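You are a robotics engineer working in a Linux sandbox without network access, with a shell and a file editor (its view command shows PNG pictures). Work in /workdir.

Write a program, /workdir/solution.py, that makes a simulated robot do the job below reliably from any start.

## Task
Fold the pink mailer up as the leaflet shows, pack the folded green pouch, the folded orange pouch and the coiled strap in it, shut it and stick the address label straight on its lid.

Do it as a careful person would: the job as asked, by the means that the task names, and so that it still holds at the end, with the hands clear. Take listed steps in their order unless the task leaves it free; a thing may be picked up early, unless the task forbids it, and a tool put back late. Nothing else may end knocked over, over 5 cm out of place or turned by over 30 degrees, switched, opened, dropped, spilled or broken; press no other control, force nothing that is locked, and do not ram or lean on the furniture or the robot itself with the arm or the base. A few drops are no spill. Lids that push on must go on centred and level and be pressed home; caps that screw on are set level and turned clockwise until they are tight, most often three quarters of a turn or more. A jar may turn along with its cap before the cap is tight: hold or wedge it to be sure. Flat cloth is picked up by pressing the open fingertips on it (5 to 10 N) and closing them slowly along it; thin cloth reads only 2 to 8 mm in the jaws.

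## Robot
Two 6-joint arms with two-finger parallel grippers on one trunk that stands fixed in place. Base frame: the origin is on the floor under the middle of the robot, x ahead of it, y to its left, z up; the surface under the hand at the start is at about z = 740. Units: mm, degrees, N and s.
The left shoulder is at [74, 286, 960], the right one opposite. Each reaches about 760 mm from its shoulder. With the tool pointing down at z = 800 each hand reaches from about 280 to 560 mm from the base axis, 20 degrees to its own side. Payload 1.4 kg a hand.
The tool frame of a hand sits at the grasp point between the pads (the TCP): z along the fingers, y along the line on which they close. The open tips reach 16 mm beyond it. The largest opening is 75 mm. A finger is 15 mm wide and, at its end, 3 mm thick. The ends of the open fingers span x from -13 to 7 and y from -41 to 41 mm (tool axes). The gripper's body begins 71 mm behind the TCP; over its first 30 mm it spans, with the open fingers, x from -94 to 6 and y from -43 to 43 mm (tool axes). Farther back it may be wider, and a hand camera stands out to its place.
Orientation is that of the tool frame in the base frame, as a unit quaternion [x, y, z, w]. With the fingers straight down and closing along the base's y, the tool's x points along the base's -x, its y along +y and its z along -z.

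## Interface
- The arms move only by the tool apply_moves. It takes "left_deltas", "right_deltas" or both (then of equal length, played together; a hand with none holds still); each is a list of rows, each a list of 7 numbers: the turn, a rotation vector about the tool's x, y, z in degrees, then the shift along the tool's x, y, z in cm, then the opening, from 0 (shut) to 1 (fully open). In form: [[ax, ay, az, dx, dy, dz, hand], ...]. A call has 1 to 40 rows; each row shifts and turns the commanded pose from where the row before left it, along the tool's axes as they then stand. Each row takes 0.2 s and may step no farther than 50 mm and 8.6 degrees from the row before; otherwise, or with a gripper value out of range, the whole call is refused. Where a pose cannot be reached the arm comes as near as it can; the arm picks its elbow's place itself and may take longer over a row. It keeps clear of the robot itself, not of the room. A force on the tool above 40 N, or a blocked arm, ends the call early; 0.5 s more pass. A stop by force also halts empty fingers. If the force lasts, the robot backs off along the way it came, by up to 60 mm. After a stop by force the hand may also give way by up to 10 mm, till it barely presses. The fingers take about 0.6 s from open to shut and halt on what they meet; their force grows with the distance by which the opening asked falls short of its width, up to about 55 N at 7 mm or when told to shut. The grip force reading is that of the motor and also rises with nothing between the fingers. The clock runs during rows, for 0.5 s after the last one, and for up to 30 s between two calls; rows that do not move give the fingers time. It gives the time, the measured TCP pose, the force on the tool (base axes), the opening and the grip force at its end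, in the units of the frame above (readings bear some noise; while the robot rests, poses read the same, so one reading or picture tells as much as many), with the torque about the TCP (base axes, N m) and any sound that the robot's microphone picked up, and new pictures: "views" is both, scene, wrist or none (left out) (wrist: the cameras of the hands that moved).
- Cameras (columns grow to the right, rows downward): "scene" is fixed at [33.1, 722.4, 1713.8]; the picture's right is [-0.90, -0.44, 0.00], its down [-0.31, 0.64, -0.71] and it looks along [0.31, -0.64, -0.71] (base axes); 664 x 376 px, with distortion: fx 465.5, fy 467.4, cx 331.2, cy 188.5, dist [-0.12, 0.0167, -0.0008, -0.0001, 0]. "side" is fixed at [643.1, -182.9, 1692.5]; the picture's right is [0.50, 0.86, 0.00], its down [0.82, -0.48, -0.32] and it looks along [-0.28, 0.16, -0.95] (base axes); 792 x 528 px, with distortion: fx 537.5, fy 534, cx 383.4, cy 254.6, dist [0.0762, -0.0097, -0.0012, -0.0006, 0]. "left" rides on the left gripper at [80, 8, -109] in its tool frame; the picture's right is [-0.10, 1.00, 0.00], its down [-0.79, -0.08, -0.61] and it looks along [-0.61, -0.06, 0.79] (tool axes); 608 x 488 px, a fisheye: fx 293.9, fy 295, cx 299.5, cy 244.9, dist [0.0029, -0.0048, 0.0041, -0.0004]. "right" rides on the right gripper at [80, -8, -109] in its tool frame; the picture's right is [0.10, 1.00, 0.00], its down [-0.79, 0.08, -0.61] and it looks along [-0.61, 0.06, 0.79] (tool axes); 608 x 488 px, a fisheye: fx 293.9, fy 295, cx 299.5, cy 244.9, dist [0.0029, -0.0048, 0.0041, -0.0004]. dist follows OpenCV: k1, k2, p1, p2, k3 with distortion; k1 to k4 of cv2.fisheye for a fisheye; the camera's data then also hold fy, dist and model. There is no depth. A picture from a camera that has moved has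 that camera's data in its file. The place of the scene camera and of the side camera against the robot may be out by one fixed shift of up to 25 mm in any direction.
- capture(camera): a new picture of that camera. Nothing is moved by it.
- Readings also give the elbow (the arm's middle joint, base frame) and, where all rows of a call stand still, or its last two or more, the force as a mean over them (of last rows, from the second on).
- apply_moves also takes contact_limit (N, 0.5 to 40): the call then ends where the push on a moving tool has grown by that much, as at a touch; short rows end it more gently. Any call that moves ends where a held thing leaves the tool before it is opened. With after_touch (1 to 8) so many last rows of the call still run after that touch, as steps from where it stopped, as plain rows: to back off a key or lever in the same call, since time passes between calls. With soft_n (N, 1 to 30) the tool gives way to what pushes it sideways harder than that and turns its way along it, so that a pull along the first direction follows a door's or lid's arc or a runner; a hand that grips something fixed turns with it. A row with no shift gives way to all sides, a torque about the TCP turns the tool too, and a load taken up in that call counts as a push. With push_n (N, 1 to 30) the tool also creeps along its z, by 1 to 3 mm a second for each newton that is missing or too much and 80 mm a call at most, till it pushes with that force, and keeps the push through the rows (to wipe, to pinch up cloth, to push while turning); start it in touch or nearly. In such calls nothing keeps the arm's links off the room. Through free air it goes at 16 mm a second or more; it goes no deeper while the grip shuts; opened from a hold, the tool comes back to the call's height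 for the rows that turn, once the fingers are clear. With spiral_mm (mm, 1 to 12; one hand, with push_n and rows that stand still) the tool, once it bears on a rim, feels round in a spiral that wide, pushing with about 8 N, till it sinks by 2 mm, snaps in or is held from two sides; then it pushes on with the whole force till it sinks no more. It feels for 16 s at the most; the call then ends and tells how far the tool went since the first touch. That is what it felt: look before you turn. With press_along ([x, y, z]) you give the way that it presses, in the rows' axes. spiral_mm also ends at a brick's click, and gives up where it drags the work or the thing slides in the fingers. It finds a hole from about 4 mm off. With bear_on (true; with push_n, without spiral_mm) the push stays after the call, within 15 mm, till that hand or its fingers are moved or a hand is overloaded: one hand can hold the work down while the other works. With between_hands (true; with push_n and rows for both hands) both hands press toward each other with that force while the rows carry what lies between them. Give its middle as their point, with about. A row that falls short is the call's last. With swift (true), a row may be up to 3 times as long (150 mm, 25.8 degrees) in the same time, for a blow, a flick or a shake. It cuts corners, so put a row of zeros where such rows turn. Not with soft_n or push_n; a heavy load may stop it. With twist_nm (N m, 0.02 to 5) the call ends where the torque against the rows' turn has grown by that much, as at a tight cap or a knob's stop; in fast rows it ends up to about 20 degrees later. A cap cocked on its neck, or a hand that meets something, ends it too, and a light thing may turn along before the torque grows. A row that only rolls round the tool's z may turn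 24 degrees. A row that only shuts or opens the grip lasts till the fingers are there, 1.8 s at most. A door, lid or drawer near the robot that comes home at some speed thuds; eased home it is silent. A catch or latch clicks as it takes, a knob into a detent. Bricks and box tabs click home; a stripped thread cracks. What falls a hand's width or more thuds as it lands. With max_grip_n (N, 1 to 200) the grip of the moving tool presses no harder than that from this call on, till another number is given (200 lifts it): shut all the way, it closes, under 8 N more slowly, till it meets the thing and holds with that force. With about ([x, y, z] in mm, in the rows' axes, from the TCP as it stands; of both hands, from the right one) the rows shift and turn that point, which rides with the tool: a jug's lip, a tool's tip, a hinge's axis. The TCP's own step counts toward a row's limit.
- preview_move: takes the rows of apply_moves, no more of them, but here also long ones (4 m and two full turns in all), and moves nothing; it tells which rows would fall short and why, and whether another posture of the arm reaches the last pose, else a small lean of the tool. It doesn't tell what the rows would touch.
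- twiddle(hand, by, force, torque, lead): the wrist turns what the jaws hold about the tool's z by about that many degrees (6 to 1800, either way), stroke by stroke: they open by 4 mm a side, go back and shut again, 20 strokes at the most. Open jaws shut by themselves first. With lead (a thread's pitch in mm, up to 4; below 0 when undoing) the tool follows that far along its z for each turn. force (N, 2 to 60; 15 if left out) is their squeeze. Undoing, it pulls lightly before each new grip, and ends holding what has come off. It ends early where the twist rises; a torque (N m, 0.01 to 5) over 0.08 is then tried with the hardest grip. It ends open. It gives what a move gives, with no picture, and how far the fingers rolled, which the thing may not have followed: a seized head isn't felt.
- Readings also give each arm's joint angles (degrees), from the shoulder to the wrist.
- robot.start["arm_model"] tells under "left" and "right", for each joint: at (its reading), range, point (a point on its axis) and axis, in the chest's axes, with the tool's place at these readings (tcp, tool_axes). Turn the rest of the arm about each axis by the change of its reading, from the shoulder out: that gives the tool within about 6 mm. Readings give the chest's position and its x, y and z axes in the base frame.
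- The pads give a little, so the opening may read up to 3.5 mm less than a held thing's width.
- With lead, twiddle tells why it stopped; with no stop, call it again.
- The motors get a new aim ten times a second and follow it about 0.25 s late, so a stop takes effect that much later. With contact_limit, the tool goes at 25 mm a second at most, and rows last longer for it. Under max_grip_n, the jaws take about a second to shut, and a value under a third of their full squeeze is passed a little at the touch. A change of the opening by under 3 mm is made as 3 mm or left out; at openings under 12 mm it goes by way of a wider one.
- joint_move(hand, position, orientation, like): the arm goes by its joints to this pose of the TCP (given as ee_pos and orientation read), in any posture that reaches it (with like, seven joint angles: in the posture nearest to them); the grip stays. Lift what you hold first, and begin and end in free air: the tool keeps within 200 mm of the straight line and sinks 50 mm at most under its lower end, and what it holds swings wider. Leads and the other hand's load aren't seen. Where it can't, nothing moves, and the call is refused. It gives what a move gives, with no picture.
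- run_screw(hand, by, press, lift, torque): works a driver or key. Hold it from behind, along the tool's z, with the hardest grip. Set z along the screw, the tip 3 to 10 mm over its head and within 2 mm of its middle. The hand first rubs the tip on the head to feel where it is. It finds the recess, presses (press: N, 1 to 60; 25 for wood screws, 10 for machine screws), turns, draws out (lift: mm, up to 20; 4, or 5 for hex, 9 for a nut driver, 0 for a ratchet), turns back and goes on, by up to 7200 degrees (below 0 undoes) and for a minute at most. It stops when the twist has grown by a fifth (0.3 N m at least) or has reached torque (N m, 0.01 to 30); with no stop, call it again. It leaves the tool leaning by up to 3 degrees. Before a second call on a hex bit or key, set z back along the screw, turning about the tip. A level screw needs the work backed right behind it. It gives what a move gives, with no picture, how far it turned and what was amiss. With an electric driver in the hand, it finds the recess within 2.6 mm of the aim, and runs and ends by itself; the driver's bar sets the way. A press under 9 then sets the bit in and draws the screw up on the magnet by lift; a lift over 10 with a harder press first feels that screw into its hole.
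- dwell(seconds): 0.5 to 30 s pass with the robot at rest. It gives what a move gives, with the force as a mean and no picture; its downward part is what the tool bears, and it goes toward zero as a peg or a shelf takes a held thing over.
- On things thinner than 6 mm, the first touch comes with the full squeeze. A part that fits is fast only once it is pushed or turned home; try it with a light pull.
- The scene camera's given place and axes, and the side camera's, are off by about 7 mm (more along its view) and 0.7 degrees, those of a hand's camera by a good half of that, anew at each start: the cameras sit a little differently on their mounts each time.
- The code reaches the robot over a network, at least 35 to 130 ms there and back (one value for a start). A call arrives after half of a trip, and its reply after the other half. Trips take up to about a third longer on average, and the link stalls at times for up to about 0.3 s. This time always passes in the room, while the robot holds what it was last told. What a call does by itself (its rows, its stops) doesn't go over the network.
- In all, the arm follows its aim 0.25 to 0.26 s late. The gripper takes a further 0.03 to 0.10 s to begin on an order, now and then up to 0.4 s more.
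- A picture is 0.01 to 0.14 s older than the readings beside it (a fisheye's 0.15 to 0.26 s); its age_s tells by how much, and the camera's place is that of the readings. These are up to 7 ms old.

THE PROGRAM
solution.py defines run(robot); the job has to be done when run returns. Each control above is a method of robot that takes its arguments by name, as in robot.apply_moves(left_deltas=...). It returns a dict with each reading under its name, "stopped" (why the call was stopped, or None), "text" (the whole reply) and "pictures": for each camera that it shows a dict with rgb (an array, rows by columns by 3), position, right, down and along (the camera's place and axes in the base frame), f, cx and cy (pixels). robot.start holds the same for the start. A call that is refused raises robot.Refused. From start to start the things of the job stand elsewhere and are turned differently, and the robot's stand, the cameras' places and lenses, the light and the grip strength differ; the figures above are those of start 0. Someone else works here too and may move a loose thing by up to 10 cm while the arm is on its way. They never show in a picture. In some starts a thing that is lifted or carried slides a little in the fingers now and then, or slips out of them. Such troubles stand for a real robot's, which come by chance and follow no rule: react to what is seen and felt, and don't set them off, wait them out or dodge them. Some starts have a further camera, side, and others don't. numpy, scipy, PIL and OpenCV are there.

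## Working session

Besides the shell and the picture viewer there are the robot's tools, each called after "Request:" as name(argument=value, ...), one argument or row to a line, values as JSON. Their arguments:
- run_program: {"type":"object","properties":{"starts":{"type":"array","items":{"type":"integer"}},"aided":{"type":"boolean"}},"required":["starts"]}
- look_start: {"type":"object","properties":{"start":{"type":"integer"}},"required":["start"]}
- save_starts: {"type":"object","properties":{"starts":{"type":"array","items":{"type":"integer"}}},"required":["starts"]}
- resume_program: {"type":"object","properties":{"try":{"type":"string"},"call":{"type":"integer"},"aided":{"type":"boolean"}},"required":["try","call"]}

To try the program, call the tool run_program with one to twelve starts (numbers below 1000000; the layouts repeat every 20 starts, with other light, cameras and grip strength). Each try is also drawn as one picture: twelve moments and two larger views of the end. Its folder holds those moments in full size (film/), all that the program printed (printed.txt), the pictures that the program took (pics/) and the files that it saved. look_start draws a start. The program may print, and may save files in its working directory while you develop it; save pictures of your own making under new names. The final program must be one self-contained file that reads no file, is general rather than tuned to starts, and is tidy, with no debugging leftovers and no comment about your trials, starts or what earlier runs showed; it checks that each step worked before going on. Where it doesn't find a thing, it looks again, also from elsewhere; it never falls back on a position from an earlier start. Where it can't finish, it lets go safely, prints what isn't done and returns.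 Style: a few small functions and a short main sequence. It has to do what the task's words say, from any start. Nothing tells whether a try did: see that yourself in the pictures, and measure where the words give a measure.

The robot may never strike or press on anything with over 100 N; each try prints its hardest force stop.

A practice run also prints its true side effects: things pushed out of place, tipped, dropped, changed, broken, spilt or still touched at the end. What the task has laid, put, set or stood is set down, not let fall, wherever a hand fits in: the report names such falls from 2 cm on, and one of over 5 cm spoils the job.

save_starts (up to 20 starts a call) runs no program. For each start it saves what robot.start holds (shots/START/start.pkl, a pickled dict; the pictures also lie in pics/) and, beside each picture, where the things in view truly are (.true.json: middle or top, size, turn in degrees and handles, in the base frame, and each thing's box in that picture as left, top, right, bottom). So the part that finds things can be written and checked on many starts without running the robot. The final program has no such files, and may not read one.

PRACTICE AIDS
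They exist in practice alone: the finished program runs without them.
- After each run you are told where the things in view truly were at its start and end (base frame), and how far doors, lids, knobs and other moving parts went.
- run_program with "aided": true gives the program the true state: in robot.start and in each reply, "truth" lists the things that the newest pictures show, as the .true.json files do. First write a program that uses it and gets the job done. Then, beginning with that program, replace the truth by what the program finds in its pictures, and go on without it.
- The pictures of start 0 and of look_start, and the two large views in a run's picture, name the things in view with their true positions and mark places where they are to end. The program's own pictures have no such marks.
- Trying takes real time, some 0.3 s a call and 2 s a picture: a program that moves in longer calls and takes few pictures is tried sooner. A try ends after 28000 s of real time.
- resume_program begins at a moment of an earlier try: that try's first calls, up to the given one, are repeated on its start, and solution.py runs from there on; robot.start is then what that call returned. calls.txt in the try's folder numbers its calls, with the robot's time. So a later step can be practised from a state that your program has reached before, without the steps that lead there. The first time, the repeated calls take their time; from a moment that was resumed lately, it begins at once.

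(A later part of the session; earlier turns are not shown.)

```bash
cd /workdir; ls; ls src tmp runs | head -120; wc -l src/*
```

```text
dev
pics
runs
shots
solution.py
src
start0
tmp
runs:
002_start0
003_start0
004_start1
004_start2
005_start1
006_start1
007_start1
008_start1
009_start1
010_start1
011_start1
012_start1
013_start1
014_start1
015_start1
016_start1
017_start1
018_start1
019_start1
020_start1
021_start1
022_start1
023_start1
024_start1
025_start1
026_start1
027_start1
028_start1
029_start1
030_start1
031_start1
032_start1
033_start1
034_start1
035_start1
036_start1
037_start1
038_start1
039_start1
040_start1
041_start1
042_start1
043_start1
044_start1
045_start1
046_start1
047_start1
048_start1
049_start1
050_start1
051_start1
052_start1
053_start1
054_start1
055_start1
056_start1
057_start1
058_start1
059_start1
060_start1
061_start1
062_start1
063_start1
064_start1
065_start1
066_start1
067_start1
068_start1
069_start0
069_start1
069_start2
069_start3
069_start4
069_start5
069_start6
069_start7
069_start8
069_start9
070_start1

src:
a_base.py
b_vision.py
build.sh
c_job.py
d_place.py
devtail.py
e_fold.py
f_close.py
main.py

tmp:
cal.pkl
cam.py
col.py
dry.py
dry_start1
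env.py
ff.py
lay.py
leaf.png
lg.sh
log.sh
m_scene.png
m_side.png
maps.py
mont.py
new.py
o.png
o2.png
ortho.png
p1.py
p2.py
p3.py
p4.py
q1.py
q2.py
q3.py
q4.py
   313 src/a_base.py
   274 src/b_vision.py
     4 src/build.sh
   343 src/c_job.py
   282 src/d_place.py
   231 src/devtail.py
   380 src/e_fold.py
   303 src/f_close.py
  1895 src/main.py
  4025 total
```

```bash
cd /workdir; cat src/a_base.py
```

```text
"""Fold the pink mailer, pack the pouches and the strap in it, shut it and label it.

Lengths are mm, angles degrees, forces N. The mailer's frame has its origin under the middle
of the base, u along the front wall to the right, v toward the lid and z up. Way points are
written for the right hand (side 1) and mirrored for the left one (side -1).
"""
import itertools
import re
from collections import namedtuple

import cv2
import numpy as np

TABLE = 740.0
CARD = 2.7
RIGHT, LEFT = 1, -1
FRONT, BACK = -1, 1
X, Y, Z = np.eye(3)
OUT, NEAR = X, -Y
TIP = np.array([0.0, 0.0, 16.0])
TRUNK = 178.0

Way = namedtuple("Way", "pose gap load")
NO_LOAD = np.zeros(6)


class Trouble(Exception):
    """A step did not go as it should."""


# ---------------------------------------------------------------- geometry

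def unit(v):
    return np.asarray(v, float) / np.linalg.norm(v)


def polar(angle):
    return np.array([np.cos(np.radians(angle)), np.sin(np.radians(angle))])


def rot(axis, angle):
    return cv2.Rodrigues(axis * np.radians(angle))[0]


def rotvec(R):
    sine = np.array([R[2, 1] - R[1, 2], R[0, 2] - R[2, 0], R[1, 0] - R[0, 1]]) / 2
    if np.linalg.norm(sine) < 1e-3 and np.trace(R) > 0:
        return np.degrees(sine)
    return np.degrees(cv2.Rodrigues(np.ascontiguousarray(R))[0].ravel())


def pose(R=np.eye(3), p=(0, 0, 0)):
    T = np.eye(4)
    T[:3, :3], T[:3, 3] = R, p
    return T


def inv(T):
    return pose(T[:3, :3].T, -T[:3, :3].T @ T[:3, 3])


def place(T, points):
    return np.asarray(points, float) @ T[:3, :3].T + T[:3, 3]


def hinge(point, axis, angle):
    R = rot(axis, angle)
    return pose(R, point - R @ point)


def nudge(x):
    """The pose made of a shift x[:3] and a rotation vector x[3:6]."""
    return pose(rot(x[3:6], 1), x[:3])


def blend(A, B, t):
    R = A[:3, :3] @ rot(rotvec(A[:3, :3].T @ B[:3, :3]), t)
    return pose(R, A[:3, 3] * (1 - t) + B[:3, 3] * t)


def apart(A, B):
    """Distance and angle between two poses."""
    return np.linalg.norm(A[:3, 3] - B[:3, 3]), np.linalg.norm(rotvec(A[:3, :3].T @ B[:3, :3]))


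def flat(x, y, yaw, z=TABLE):
    return pose(rot(Z, yaw), (x, y, z))


def yaw_of(T):
    return np.degrees(np.arctan2(T[1, 0], T[0, 0]))


def aim(along, camera):
    """Tool axes with the fingers along one direction and the camera's side toward another."""
    z = unit(along)
    x = unit(camera - z * np.dot(camera, z))
    return np.column_stack([x, np.cross(z, x), z])


def lean(inward, forward=0):
    """Finger direction that leans toward -u and toward +v by these angles."""
    return unit([-np.tan(np.radians(inward)), np.tan(np.radians(forward)), -1])


def slant(angle, bearing):
    """Finger direction that leans by an angle, toward -u at bearing 0 and toward +v at 90."""
    c, s = polar(angle)
    return np.array([-s * polar(bearing)[0], s * polar(bearing)[1], -c])


def rectangle(u0, u1, v0, v1):
    return [(u0, v0), (u1, v0), (u1, v1), (u0, v1)]


def rim(corners, step, z=0.0):
    """Points all round a polygon."""
    corners = np.array(corners, float)
    points = np.vstack([np.linspace(a, b, int(np.linalg.norm(b - a) / step) + 1, endpoint=False)
                        for a, b in zip(corners, np.roll(corners, -1, 0))])
    return np.column_stack([points, np.full(len(points), z)])


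def regress(errors, x, prior, sigma, tolerance):
    """One Gauss-Newton step that discounts errors beyond the tolerance."""
    now = errors(x)
    J = np.column_stack([(errors(x + step) - now) / 0.01 for step in np.eye(len(x)) * 0.01])
    change = np.zeros(len(x))
    for widen in (4, 2, 1, 1, 1):
        weighted = J.T / (1 + ((now + J @ change) / (tolerance * widen)) ** 2) ** 2
        change = -np.linalg.solve(weighted @ J + np.diag(sigma ** -2.0), weighted @ now + (x - prior) / sigma ** 2)
    return x + change, now + J @ change


# ---------------------------------------------------------------- the mailer

def mirrored(half):
    return half + [(-u, v) for u, v in half[::-1]]


def mailer_panels():
    """Each panel of the flat blank: its parent, a point on its crease, the crease's axis, its corners."""
    ear = [(92.4, 59.5), (140, 59.5), (144, 63.5), (144, 99.5), (120, 113), (92.4, 115)]
    wing = [(85, 121), (97.5, 123.5), (109, 131), (120, 142.5), (135.7, 165), (135.7, 202), (85, 220)]
    panels = {
        "base": (None, (0, 0), X, rectangle(-95.7, 95.7, -56.6, 56.6)),
        "front": ("base", (0, -56.6), -X, mirrored([(3, -107), (7, -109.5), (10, -116.6), (93.5, -116.6), (93.5, -56.6)])),
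        "back": ("base", (0, 56.6), X, rectangle(-93.5, 93.5, 56.6, 117.3)),
        "lid": ("back", (0, 117.3), X, rectangle(-85, 85, 117.3, 227.1)),
        "tuck": ("lid", (0, 227.1), X, mirrored([(80, 227.1), (80, 260), (78, 269), (74, 275.5), (68, 279.5), (60, 281)])),
    }
    for s in (RIGHT, LEFT):
        for name, parent, crease, corners in (
                ("outer", "base", 95.7, rectangle(95.7, 156.8, -57.6, 57.6)),
                ("top", ("outer", s), 156.8, rectangle(156.8, 163.6, -53, 53)),
                ("inner", ("top", s), 163.6, [(163.6, -53), (222, -50.3), (222, 50.3), (163.6, 53)]),
                ("front ear", "front", 92.4, [(u, -v) for u, v in ear]),
                ("back ear", "back", 92.4, ear),
                ("wing", "lid", 85, wing)):
            panels[name, s] = (parent, (s * crease, 0), -s * Y, [(s * u, v) for u, v in corners])
    return panels


PANELS = mailer_panels()
RIMS = {name: rim(panel[3], 8, CARD / 2) for name, panel in PANELS.items()}
CREASES = list(PANELS)[1:]
FLAT = dict.fromkeys(CREASES, 0.0)
WALL = {FRONT: "front", BACK: "back"}
WALL_FOOT = np.array([56.6, CARD / 2])
LID_HINGE = np.array([56.6, 62.1])
LID_LENGTH = 109.8


def panel_frames(angles):
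    frames = {"base": np.eye(4)}
    for name in CREASES:
        parent, (u, v), axis, _ = PANELS[name]
        frames[name] = frames[parent]
        if angles[name]:
            frames[name] = frames[parent] @ hinge(np.array([u, v, CARD / 2]), axis, angles[name])
    return frames


def panel_rims(angles):
    frames = panel_frames(angles)
    return [place(frames[name], RIMS[name]) for name in PANELS]


# ---------------------------------------------------------------- the arms

JOINTS = [0, 1, 3, 4, 5, 6]
GIVE = 57.3 / np.array([72, 72, 68, 10.3, 10.5, 10])
LINK_MASS = np.array([1.3, 1.0, 0.4, 0.35, 0.7])
# An arm's errors: joint offsets, tool pose, base pose, sag of five joints under their own weight.
ERROR_MEAN = np.r_[np.zeros(18), 0.05, 0, 0.6, 0.5, 0]
ERROR_SIGMA = np.array([2.0] * 6 + [3] * 3 + [0.5] * 3 + [3] * 3 + [1] * 3 + [0.1, 0.1, 0.5, 0.5, 0.5])


def read_pose(reading, name):
    q = unit(reading[name + "_orientation"])
    K = np.cross(np.eye(3), q[:3])
    return pose(np.eye(3) + 2 * q[3] * K + 2 * K @ K, reading[name + "_ee_pos"])


def camera_pose(picture):
    u, _, v = np.linalg.svd(np.column_stack([picture["right"], picture["down"], picture["along"]]))
    return pose(u @ v, picture["position"])


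def block(*choices):
    return list(itertools.product(*choices))


def hand_parts(gap):
    """Convex parts of a hand in its tool frame; the camera comes last."""
    parts = []
    for s in (1, -1):
        ends = [block((-7, 7), (s * gap / 2, s * (gap / 2 + 3)), (16,)),
                block((-33, 7), (s * gap / 2, s * (gap / 2 + 7)), (-9,)),
                block((-94, 7), (s * gap / 2, s * (gap / 2 + 28)), (-50, -70))]
        parts += [ends[0] + ends[1], ends[1] + ends[2]]
    return parts + [block((-94, 7), (-50, 50), (-62, -105)), block((-80, -8), (-40, 40), (-105, -200)),
                    block((0, 105), (-25, 25), (-100, -135))]


class Arm:
    """One arm's kinematics, its errors as far as they are known, and what it was last told."""

    def __init__(self, start, side):
        self.side, self.name = side, "right" if side == RIGHT else "left"
        model = start["arm_model"][self.name]
        chest = pose(np.array(start["chest axes"]).T, start["chest position"])
        self.zero, self.limits = np.array(model["at"])[JOINTS], np.array(model["range"])[JOINTS]
        self.points = place(chest, np.array(model["point"])[JOINTS])
        self.axes = np.array([unit(chest[:3, :3] @ model["axis"][j]) for j in JOINTS])
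        self.tool = self.command = read_pose(start, self.name)
        self.mount = self.camera = inv(self.tool) @ camera_pose(start["pictures"][self.name])
        self.errors = ERROR_MEAN
        self.joints = self.zero
        self.gap = min(75.0, start[self.name + "_finger_gap"])
        self.goal = Way(self.true_pose(), self.gap, NO_LOAD)

    def forward(self, q):
        """The tool's pose, and a point on each joint's axis with its direction."""
        T, points, axes = np.eye(4), [], []
        for point, axis, angle in zip(self.points, self.axes, q - self.zero):
            points.append(place(T, point))
            axes.append(T[:3, :3] @ axis)
            T = T @ hinge(point, axis, angle)
        return T @ self.tool, np.array(points), np.array(axes)

    def inverse(self, T, q=None):
        """Joint angles for a pose, and how far they stay from their limits (below 0: out of reach)."""
        if q is None:
            wrist = place(T, (-44, 0, -166)) - self.points[0]
            q = np.array([self.side * np.degrees(np.arctan2(wrist[1], wrist[0])), 30, 90, 50, 90, 0])
            q[5] = self.side * rotvec(self.forward(q)[0][:3, :3].T @ T[:3, :3])[2]
        weight = np.array([1, 1, 1, 3, 3, 3.0])
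        for _ in range(25):
            now, points, axes = self.forward(q)
            error = np.r_[T[:3, 3] - now[:3, 3], rotvec(T[:3, :3] @ now[:3, :3].T)] * weight
            if np.abs(error).max() < 0.05:
                break
            J = np.vstack([np.radians(np.cross(axes, now[:3, 3] - points)).T, axes.T]) * weight[:, None]
            step = np.linalg.solve(J.T @ J + 0.05 * np.eye(6), J.T @ error)
            q = q + step * min(1, 20 / np.abs(step).max())
        margin = np.minimum(q - self.limits[:, 0], self.limits[:, 1] - q).min()
        return q, margin if np.abs(error).max() < 1 else -99

    def weight_torques(self, q):
        T, points, axes = self.forward(q)
        centres = np.vstack([(points[1:4] + points[2:5]) / 2, points[5], place(T, (-40, 0, -100))])
        levers = np.array([LINK_MASS[j:] @ (centres[j:] - points[j + 1]) for j in range(5)]) / 1000
        return np.r_[0, (axes[1:] * np.cross(levers, -9.81 * Z)).sum(1)]

    @staticmethod
    def base_error(errors):
        centre = pose(p=(350, 0, TABLE))
        return centre @ nudge(errors[12:18]) @ inv(centre)

    def true_pose(self, q=None, errors=None, torques=None):
        """Where the tool really is when the joints read q."""
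        q = self.joints if q is None else q
        errors = self.errors if errors is None else errors
        torques = self.weight_torques(q) if torques is None else torques
        bent = q + errors[:6] + np.r_[0, errors[18:]] * torques
        return self.base_error(errors) @ self.forward(bent)[0] @ nudge(errors[6:12])

    def joints_for(self, way, q):
        """The joint angles to ask for, so that the soft arm is at the way point and bears its load."""
        bent = self.inverse(inv(self.base_error(self.errors)) @ way.pose @ inv(nudge(self.errors[6:12])), q)[0]
        q = bent - self.errors[:6]
        q = q - np.r_[0, self.errors[18:]] * self.weight_torques(q)
        if way.load.any():
            _, points, axes = self.forward(bent)
            give = GIVE * (axes * (np.cross((way.pose[:3, 3] - points) / 1000, way.load[:3]) + way.load[3:])).sum(1)
            q = q + give / max(1, np.abs(give).max() / 13.5, np.linalg.norm(give @ axes) / 27)
        return q

    def reaches(self, way, margin=8):
        """Whether the hand can take this way point, clear of the trunk."""
        nearest = min(place(way.pose, part)[:, 0].min() for part in hand_parts(way.gap))
        return nearest > TRUNK and self.inverse(way.pose)[1] > margin

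    def solids(self, gap):
        """Convex parts of the hand, the wrist and the forearm, where they are now."""
        T = self.true_pose()
        _, points, _ = self.forward(self.joints)
        cube = np.array(block((-1, 1), (-1, 1), (-1, 1)))
        links = [np.vstack([a + 42 * cube, b + 42 * cube])
                 for a, b in ((points[2], points[3]), (points[3], place(T, (-44, 0, -175))))]
        return links + [place(T, part) for part in hand_parts(gap)]
```

```bash
cd /workdir; cat src/b_vision.py
```

```text
# ---------------------------------------------------------------- seeing

def project(picture, points):
    """Pixels of points given in the camera's frame."""
    x, y, z = np.moveaxis(points, -1, 0)
    k = picture["dist"]
    if picture.get("model") == "fisheye":
        r = np.hypot(x, y) + 1e-9
        t = np.arctan2(r, z)
        t2 = np.minimum(t * t, 2.2)
        scale = t * (1 + t2 * (k[0] + t2 * (k[1] + t2 * (k[2] + t2 * k[3])))) / r
        u, v = x * scale, y * scale
    else:
        a, b = x / np.maximum(z, 1), y / np.maximum(z, 1)
        r2 = np.minimum(a * a + b * b, 2)
        scale = 1 + r2 * (k[0] + r2 * (k[1] + r2 * k[4]))
        u = a * scale + 2 * k[2] * a * b + k[3] * (r2 + 2 * a * a)
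        v = b * scale + k[2] * (r2 + 2 * b * b) + 2 * k[3] * a * b
    return np.stack([picture["f"] * u + picture["cx"], picture["fy"] * v + picture["cy"]], -1)


def sample(image, pixels):
    return cv2.remap(image, np.float32(pixels[..., 0]), np.float32(pixels[..., 1]), cv2.INTER_LINEAR)


class View:
    """A picture, its camera's pose, and the pixels that the arms leave clear."""

    def __init__(self, picture, camera, solids=()):
        self.picture, self.camera = picture, camera
        hidden = np.zeros(picture["rgb"].shape[:2], np.uint8)
        for solid in solids:
            a, b = np.triu_indices(len(solid), 1)
            points = place(inv(camera), np.linspace(solid[a], solid[b], 5).reshape(-1, 3))
            points = points[points[:, 2] > 0.1 * np.linalg.norm(points, axis=1)]
            if len(points) > 2:
                cv2.fillConvexPoly(hidden, cv2.convexHull(np.int32(project(picture, points))), 1)
        if picture.get("model") == "fisheye":
            rows, columns = np.indices(hidden.shape)
            hidden[np.hypot(columns - picture["cx"], rows - picture["cy"]) > 1.07 * picture["f"]] = 1
        self.clear = 1 - cv2.dilate(hidden, np.ones((9, 9)))

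    def pixels(self, points):
        return project(self.picture, place(inv(self.camera), points))

    def smooth(self):
        return cv2.GaussianBlur(np.float32(self.picture["rgb"]), (0, 0), 0.8)

    def magenta(self):
        """About linear in how much of a pixel the card covers, also where it is over-exposed."""
        rgb = self.smooth()
        return rgb @ np.float32([1, -2, 1]) + np.maximum(rgb[..., 1] - 170, 0)

    def colours(self):
        """Red against green, blue against green and brightness, all as logarithms."""
        red, green, blue = cv2.split(np.log(self.smooth() + 8))
        return red - green, blue - green, green

    def evidence(self, kind):
        """From -1 to 1 for each pixel, how much it looks like this kind of thing; 0 where it is hidden."""
        return np.clip(kind(*self.colours()), -1, 1) * self.clear

    def plan(self, image, plane, radius, step):
        """The image as it falls on a plane, as a square map with u along its columns."""
        ticks = np.arange(-radius, radius + 0.1, step)
        u, v = np.meshgrid(ticks, ticks)
        return sample(np.float32(image), self.pixels(place(plane, np.dstack([u, v, 0 * u]))))

    def silhouette(self, box, angles, shrink=1):
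        mask = np.zeros(self.clear[::shrink, ::shrink].shape, np.uint8)
        rims = panel_rims(angles)
        pixels = np.int32(self.pixels(place(box, np.vstack(rims))) * (16 / shrink))
        for outline in np.split(pixels, np.cumsum([len(r) for r in rims[:-1]])):
            cv2.fillPoly(mask, [outline], 1, shift=4)
        return mask


def pink(red, blue, light):
    """Pink card; where it is over-exposed it fades to white, which counts a little."""
    least = np.clip(0.17 - 0.3 * (light - 4.9), 0.05, 0.17)
    white = np.minimum((light - 5.27) / 0.05, (red + blue + 0.04) / 0.03)
    return np.maximum(np.minimum(red + blue - least, red - 0.75 * least) / 0.07, np.minimum(white, 0.35))


def paper(red, blue, light):
    return np.minimum((light - 4.75) / 0.25, (0.17 - red - blue) / 0.07)


def cream(red, blue, light):
    return np.minimum((light - 4.8) / 0.3, (-0.08 - blue) / 0.08)


def wood(red, blue, light):
    """The table top: the warmest colour that fills much of the picture."""
    warm = red - blue
    usual = np.percentile(warm[(light > 3.4) & (warm > 0.25)], 85)
    return np.minimum(warm - max(0.76 * usual, 0.42), 0.15 - red - blue) / 0.04


def green(red, blue, light):
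    return np.minimum(-0.1 - red, 0.3 - blue) / 0.12


def orange(red, blue, light):
    return (red - blue - 0.95) / 0.3


def navy(red, blue, light):
    return (blue - 0.25) / 0.1


def slate(red, blue, light):
    return np.minimum(0.08 - red, 4.75 - light) / 0.1


# A thing's look: its patches as colour and polygons, their height, and the turns that differ.
Look = namedtuple("Look", "patches height turns")
ENDS = rectangle(-48, -12, -23, 23), rectangle(12, 48, -23, 23)
BAND = rectangle(-11, 11, -24, 24)
LOOKS = {
    "mailer": Look([(pink, [panel[3] for panel in PANELS.values()])], CARD, 360),
    "green pouch": Look([(green, ENDS[:1]), (cream, [BAND]), (green, ENDS[1:])], 14, 180),
    "orange pouch": Look([(orange, ENDS[:1]), (cream, [BAND]), (pink, ENDS[1:])], 14, 360),
    "strap": Look([(navy, [[20 * polar(a) for a in range(0, 360, 20)]])], 12, 1),
    "label": Look([(paper, [rectangle(-30, 30, -40, 40)]), (slate, [rectangle(-58, 58, 42, 100)])], 75, 360),
}


def find(name, views, plane, radius, step, turns=None, patches=None):
    """The best place for a thing on a plane: a score up to 1 and its pose."""
    patches = LOOKS[name].patches[:patches]
    level = plane @ pose(p=(0, 0, LOOKS[name].height))
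    size = int(max(np.linalg.norm(o, axis=1).max() for _, outlines in patches for o in outlines) / step) + 6
    reach = (int(radius / step) + size) * step
    seen = np.maximum(sum(view.plan(view.clear, level, reach, step) for view in views), 1)
    maps = {kind: sum(view.plan(view.evidence(kind), level, reach, step) for view in views) / seen for kind in dict(patches)}
    found = []
    for turn in np.arange(0, LOOKS[name].turns, 6) if turns is None else turns:
        scores = 0
        for kind, outlines in patches:
            inside = np.zeros((2 * size + 1,) * 2, np.uint8)
            for outline in outlines:
                cv2.fillPoly(inside, [np.int32((np.array(outline) @ rot(Z, turn)[:2, :2].T / step + size) * 16)], 1, shift=4)
            around = cv2.dilate(inside, cv2.getStructuringElement(cv2.MORPH_ELLIPSE, (9, 9))) - inside
            template = np.float32(inside / inside.sum() - around / around.sum()) / (2 * len(patches))
            scores = scores + cv2.matchTemplate(maps[kind], template, cv2.TM_CCORR)
        _, score, _, spot = cv2.minMaxLoc(scores)
        found.append((score, *(np.array(spot) - int(radius / step)) * step, turn))
    score, u, v, turn = max(found)
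    return score, plane @ flat(u, v, turn, 0)


def find_exactly(name, views, plane, radius):
    score, rough = find(name, views, plane, radius, 3 if radius < 200 else 4)
    turns = np.arange(-7, 7.1, 1) if LOOKS[name].turns > 1 else [0]
    return score, find(name, views, rough, 8, 1, turns, 1 if name == "label" else None)[1]


def find_edges(view, magenta, pixels, normals, radius):
    """Along each normal, how far out the pink ends, and whether it clearly does."""
    reach = np.arange(-radius - 3, radius + 3.1, 0.5)
    lines = pixels[:, None] + reach[:, None] * normals[:, None]
    profile = sample(magenta[1], lines)
    seen = sample(np.float32(view.clear), lines) > 0.99
    drop = cv2.GaussianBlur(profile[:, :-6] - profile[:, 6:], (5, 1), 1) * seen[:, :-6] * seen[:, 6:]
    best = np.argmax(drop * (1 - 0.5 * (reach[3:-3] / (radius + 2)) ** 2), 1)
    offset = reach[3:-3][best]
    level = sample(magenta[0], pixels[:, None] + (offset[:, None] + np.arange(-3, 3.1, 0.5))[..., None] * normals[:, None])
    high, low = level[:, :2].mean(1, keepdims=True), level[:, -2:].mean(1, keepdims=True)
    offset = offset + (np.clip((level - low) / np.maximum(high - low, 1e-3), 0, 1).sum(1) - 6.5) / 2
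    return offset, drop[np.arange(len(best)), best] > 0.7


def outline_points(view, box, angles):
    """The rim points that lie on the mailer's visible outline, with their outward normals in the picture."""
    frames, rims = panel_frames(angles), panel_rims(angles)
    points = place(box, np.vstack(rims))
    ahead = place(box, np.vstack([np.roll(r, -1, 0) for r in rims]))
    faces = np.vstack([np.tile((box @ frames[name])[:3, 2], (len(RIMS[name]), 1)) for name in PANELS])
    pixels = view.pixels(points)
    along = view.pixels(ahead) - pixels
    normals = along[:, ::-1] * (1, -1) / (np.linalg.norm(along, axis=1, keepdims=True) + 1e-9)
    shape = np.float32(view.silhouette(box, angles))
    out, within = (sample(shape, pixels[:, None] + sign * np.array([[3.0], [6.0]]) * normals[:, None]).max(1) for sign in (1, -1))
    normals[within < out] *= -1
    bulge = np.abs(((view.pixels(points + faces * CARD / 2) - pixels) * normals).sum(1))
    clear = sample(np.float32(view.clear), pixels[:, None] + np.array([[-4.0], [4.0]]) * normals[:, None]).min(1) > 0.99
    chosen = np.flatnonzero((np.minimum(out, within) < 0.01) & clear & (np.linalg.norm(along, axis=1) > 1))
    return chosen, pixels[chosen], normals[chosen], bulge[chosen]


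def fit_outline(view, box, angles, loose, camera_sigma, box_sigma, radii):
    """Fit camera, mailer and loose creases to the pink outline; also tell how many of its points agree."""
    magenta = view.magenta(), np.clip(pink(*view.colours()), -1, 1)
    sigma = np.r_[np.repeat(camera_sigma, 3), box_sigma, box_sigma, box_sigma / 2, [5.0] * len(loose)]
    x = prior = np.zeros(len(sigma))
    camera, agree, total = view.camera, 0, 1

    def state(x):
        return camera @ nudge(x), box @ flat(*x[6:9], 0), {**angles, **{n: angles[n] + d for n, d in zip(loose, x[9:])}}

    for radius in radii:
        view.camera, *now = state(x)
        chosen, pixels, normals, bulge = outline_points(view, *now)
        if len(chosen) < 20:
            break
        offset, sharp = find_edges(view, magenta, pixels, normals, radius)
        target = (pixels * normals).sum(1) + offset - bulge

        def errors(x):
            eye, frame, folds = state(x)
            seen = project(view.picture, place(inv(eye) @ frame, np.vstack(panel_rims(folds))[chosen]))
            return ((seen * normals).sum(1) - target)[sharp] / 1.5

        x, left = regress(errors, x, prior, sigma, max(radius / 8, 0.7))
        agree, total = (np.abs(left) < 1.3).sum(), len(chosen)
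    view.camera = camera
    return (*state(x), agree, agree / total)


def search_mailer(view, box, angles, unsure, steps):
    """Move the mailer and its unsure creases till its silhouette covers the pink best."""
    evidence = np.ascontiguousarray(view.evidence(pink)[::2, ::2])

    def cover(frame, folds):
        return float((evidence * view.silhouette(frame, folds, 2)).sum())

    def swing(folds):
        for name, (low, high) in unsure.items():
            trials = [{**folds, name: a} for a in (folds[name], *np.arange(low, high + 1, 5.0))]
            folds = max(trials, key=lambda f: cover(box, f) - 0.5 * abs(f[name] - angles[name]))
        return folds

    folds = swing(angles)
    for step, count in steps:
        shifts = np.arange(-count, count + 1) * step
        trials = [box @ flat(u, v, turn, 0) for u in shifts for v in shifts for turn in (0, -step / 2, step / 2)]
        box = max(trials, key=lambda frame: cover(frame, folds))
    return box, swing(folds)


def finger_edges():
    """Points on the edges of the open fingertips, each with a second point on the edge and one inside."""
    edges = []
    for a, b, inside in (((7, 40.3, 15), (7, 44.1, -7), (7, 37.5, 0)), ((7, 38.1, 16), (7, 39.7, 16), (7, 38.5, 0)),
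                         ((6, 37.5, 16), (-5, 37.5, 16), (7, 40.5, 0))):
        edges += [np.array([p, p + 0.01 * np.subtract(b, a), inside]) * (1, s, 1) for p in np.linspace(a, b, 8) for s in (1, -1)]
    return np.array(edges)


def find_mount(arm, views):
    """The hand camera's pose on the tool, from where the open fingers stand out against the pink card."""
    magenta, edges = np.mean([view.magenta() for view in views], 0), finger_edges()

    def seen(shift):
        point, ahead, inside = np.moveaxis(project(views[0].picture, place(inv(arm.mount), edges - shift)), 1, 0)
        normals = (ahead - point)[:, ::-1] * (1, -1) / np.linalg.norm(ahead - point, axis=1, keepdims=True)
        return point, normals * np.sign(((point - inside) * normals).sum(1, keepdims=True))

    def profile(shift, reach):
        point, normals = seen(shift)
        return sample(magenta, point[:, None] + np.array(reach)[:, None] * normals[:, None])

    ticks = np.arange(-12, 12.1, 2)
    shift = max(np.array(block(ticks, ticks, ticks[::2])), key=lambda s: np.diff(profile(s, (-1.5, 1.5))).mean())
    for _ in range(5):
        point, normals = seen(shift)
        level = profile(shift, np.arange(-2.5, 2.6, 0.5))
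        low, high = level[:, :2].mean(1, keepdims=True), level[:, -2:].mean(1, keepdims=True)
        offset = (5.5 - np.clip((level - low) / np.maximum(high - low, 1e-3), 0, 1).sum(1)) / 2
        shift = regress(lambda s: ((seen(s)[0] - point) * normals).sum(1) - offset, shift, 0, np.full(3, 6.0), 1.5)[0]
    return pose(p=shift) @ arm.mount
```

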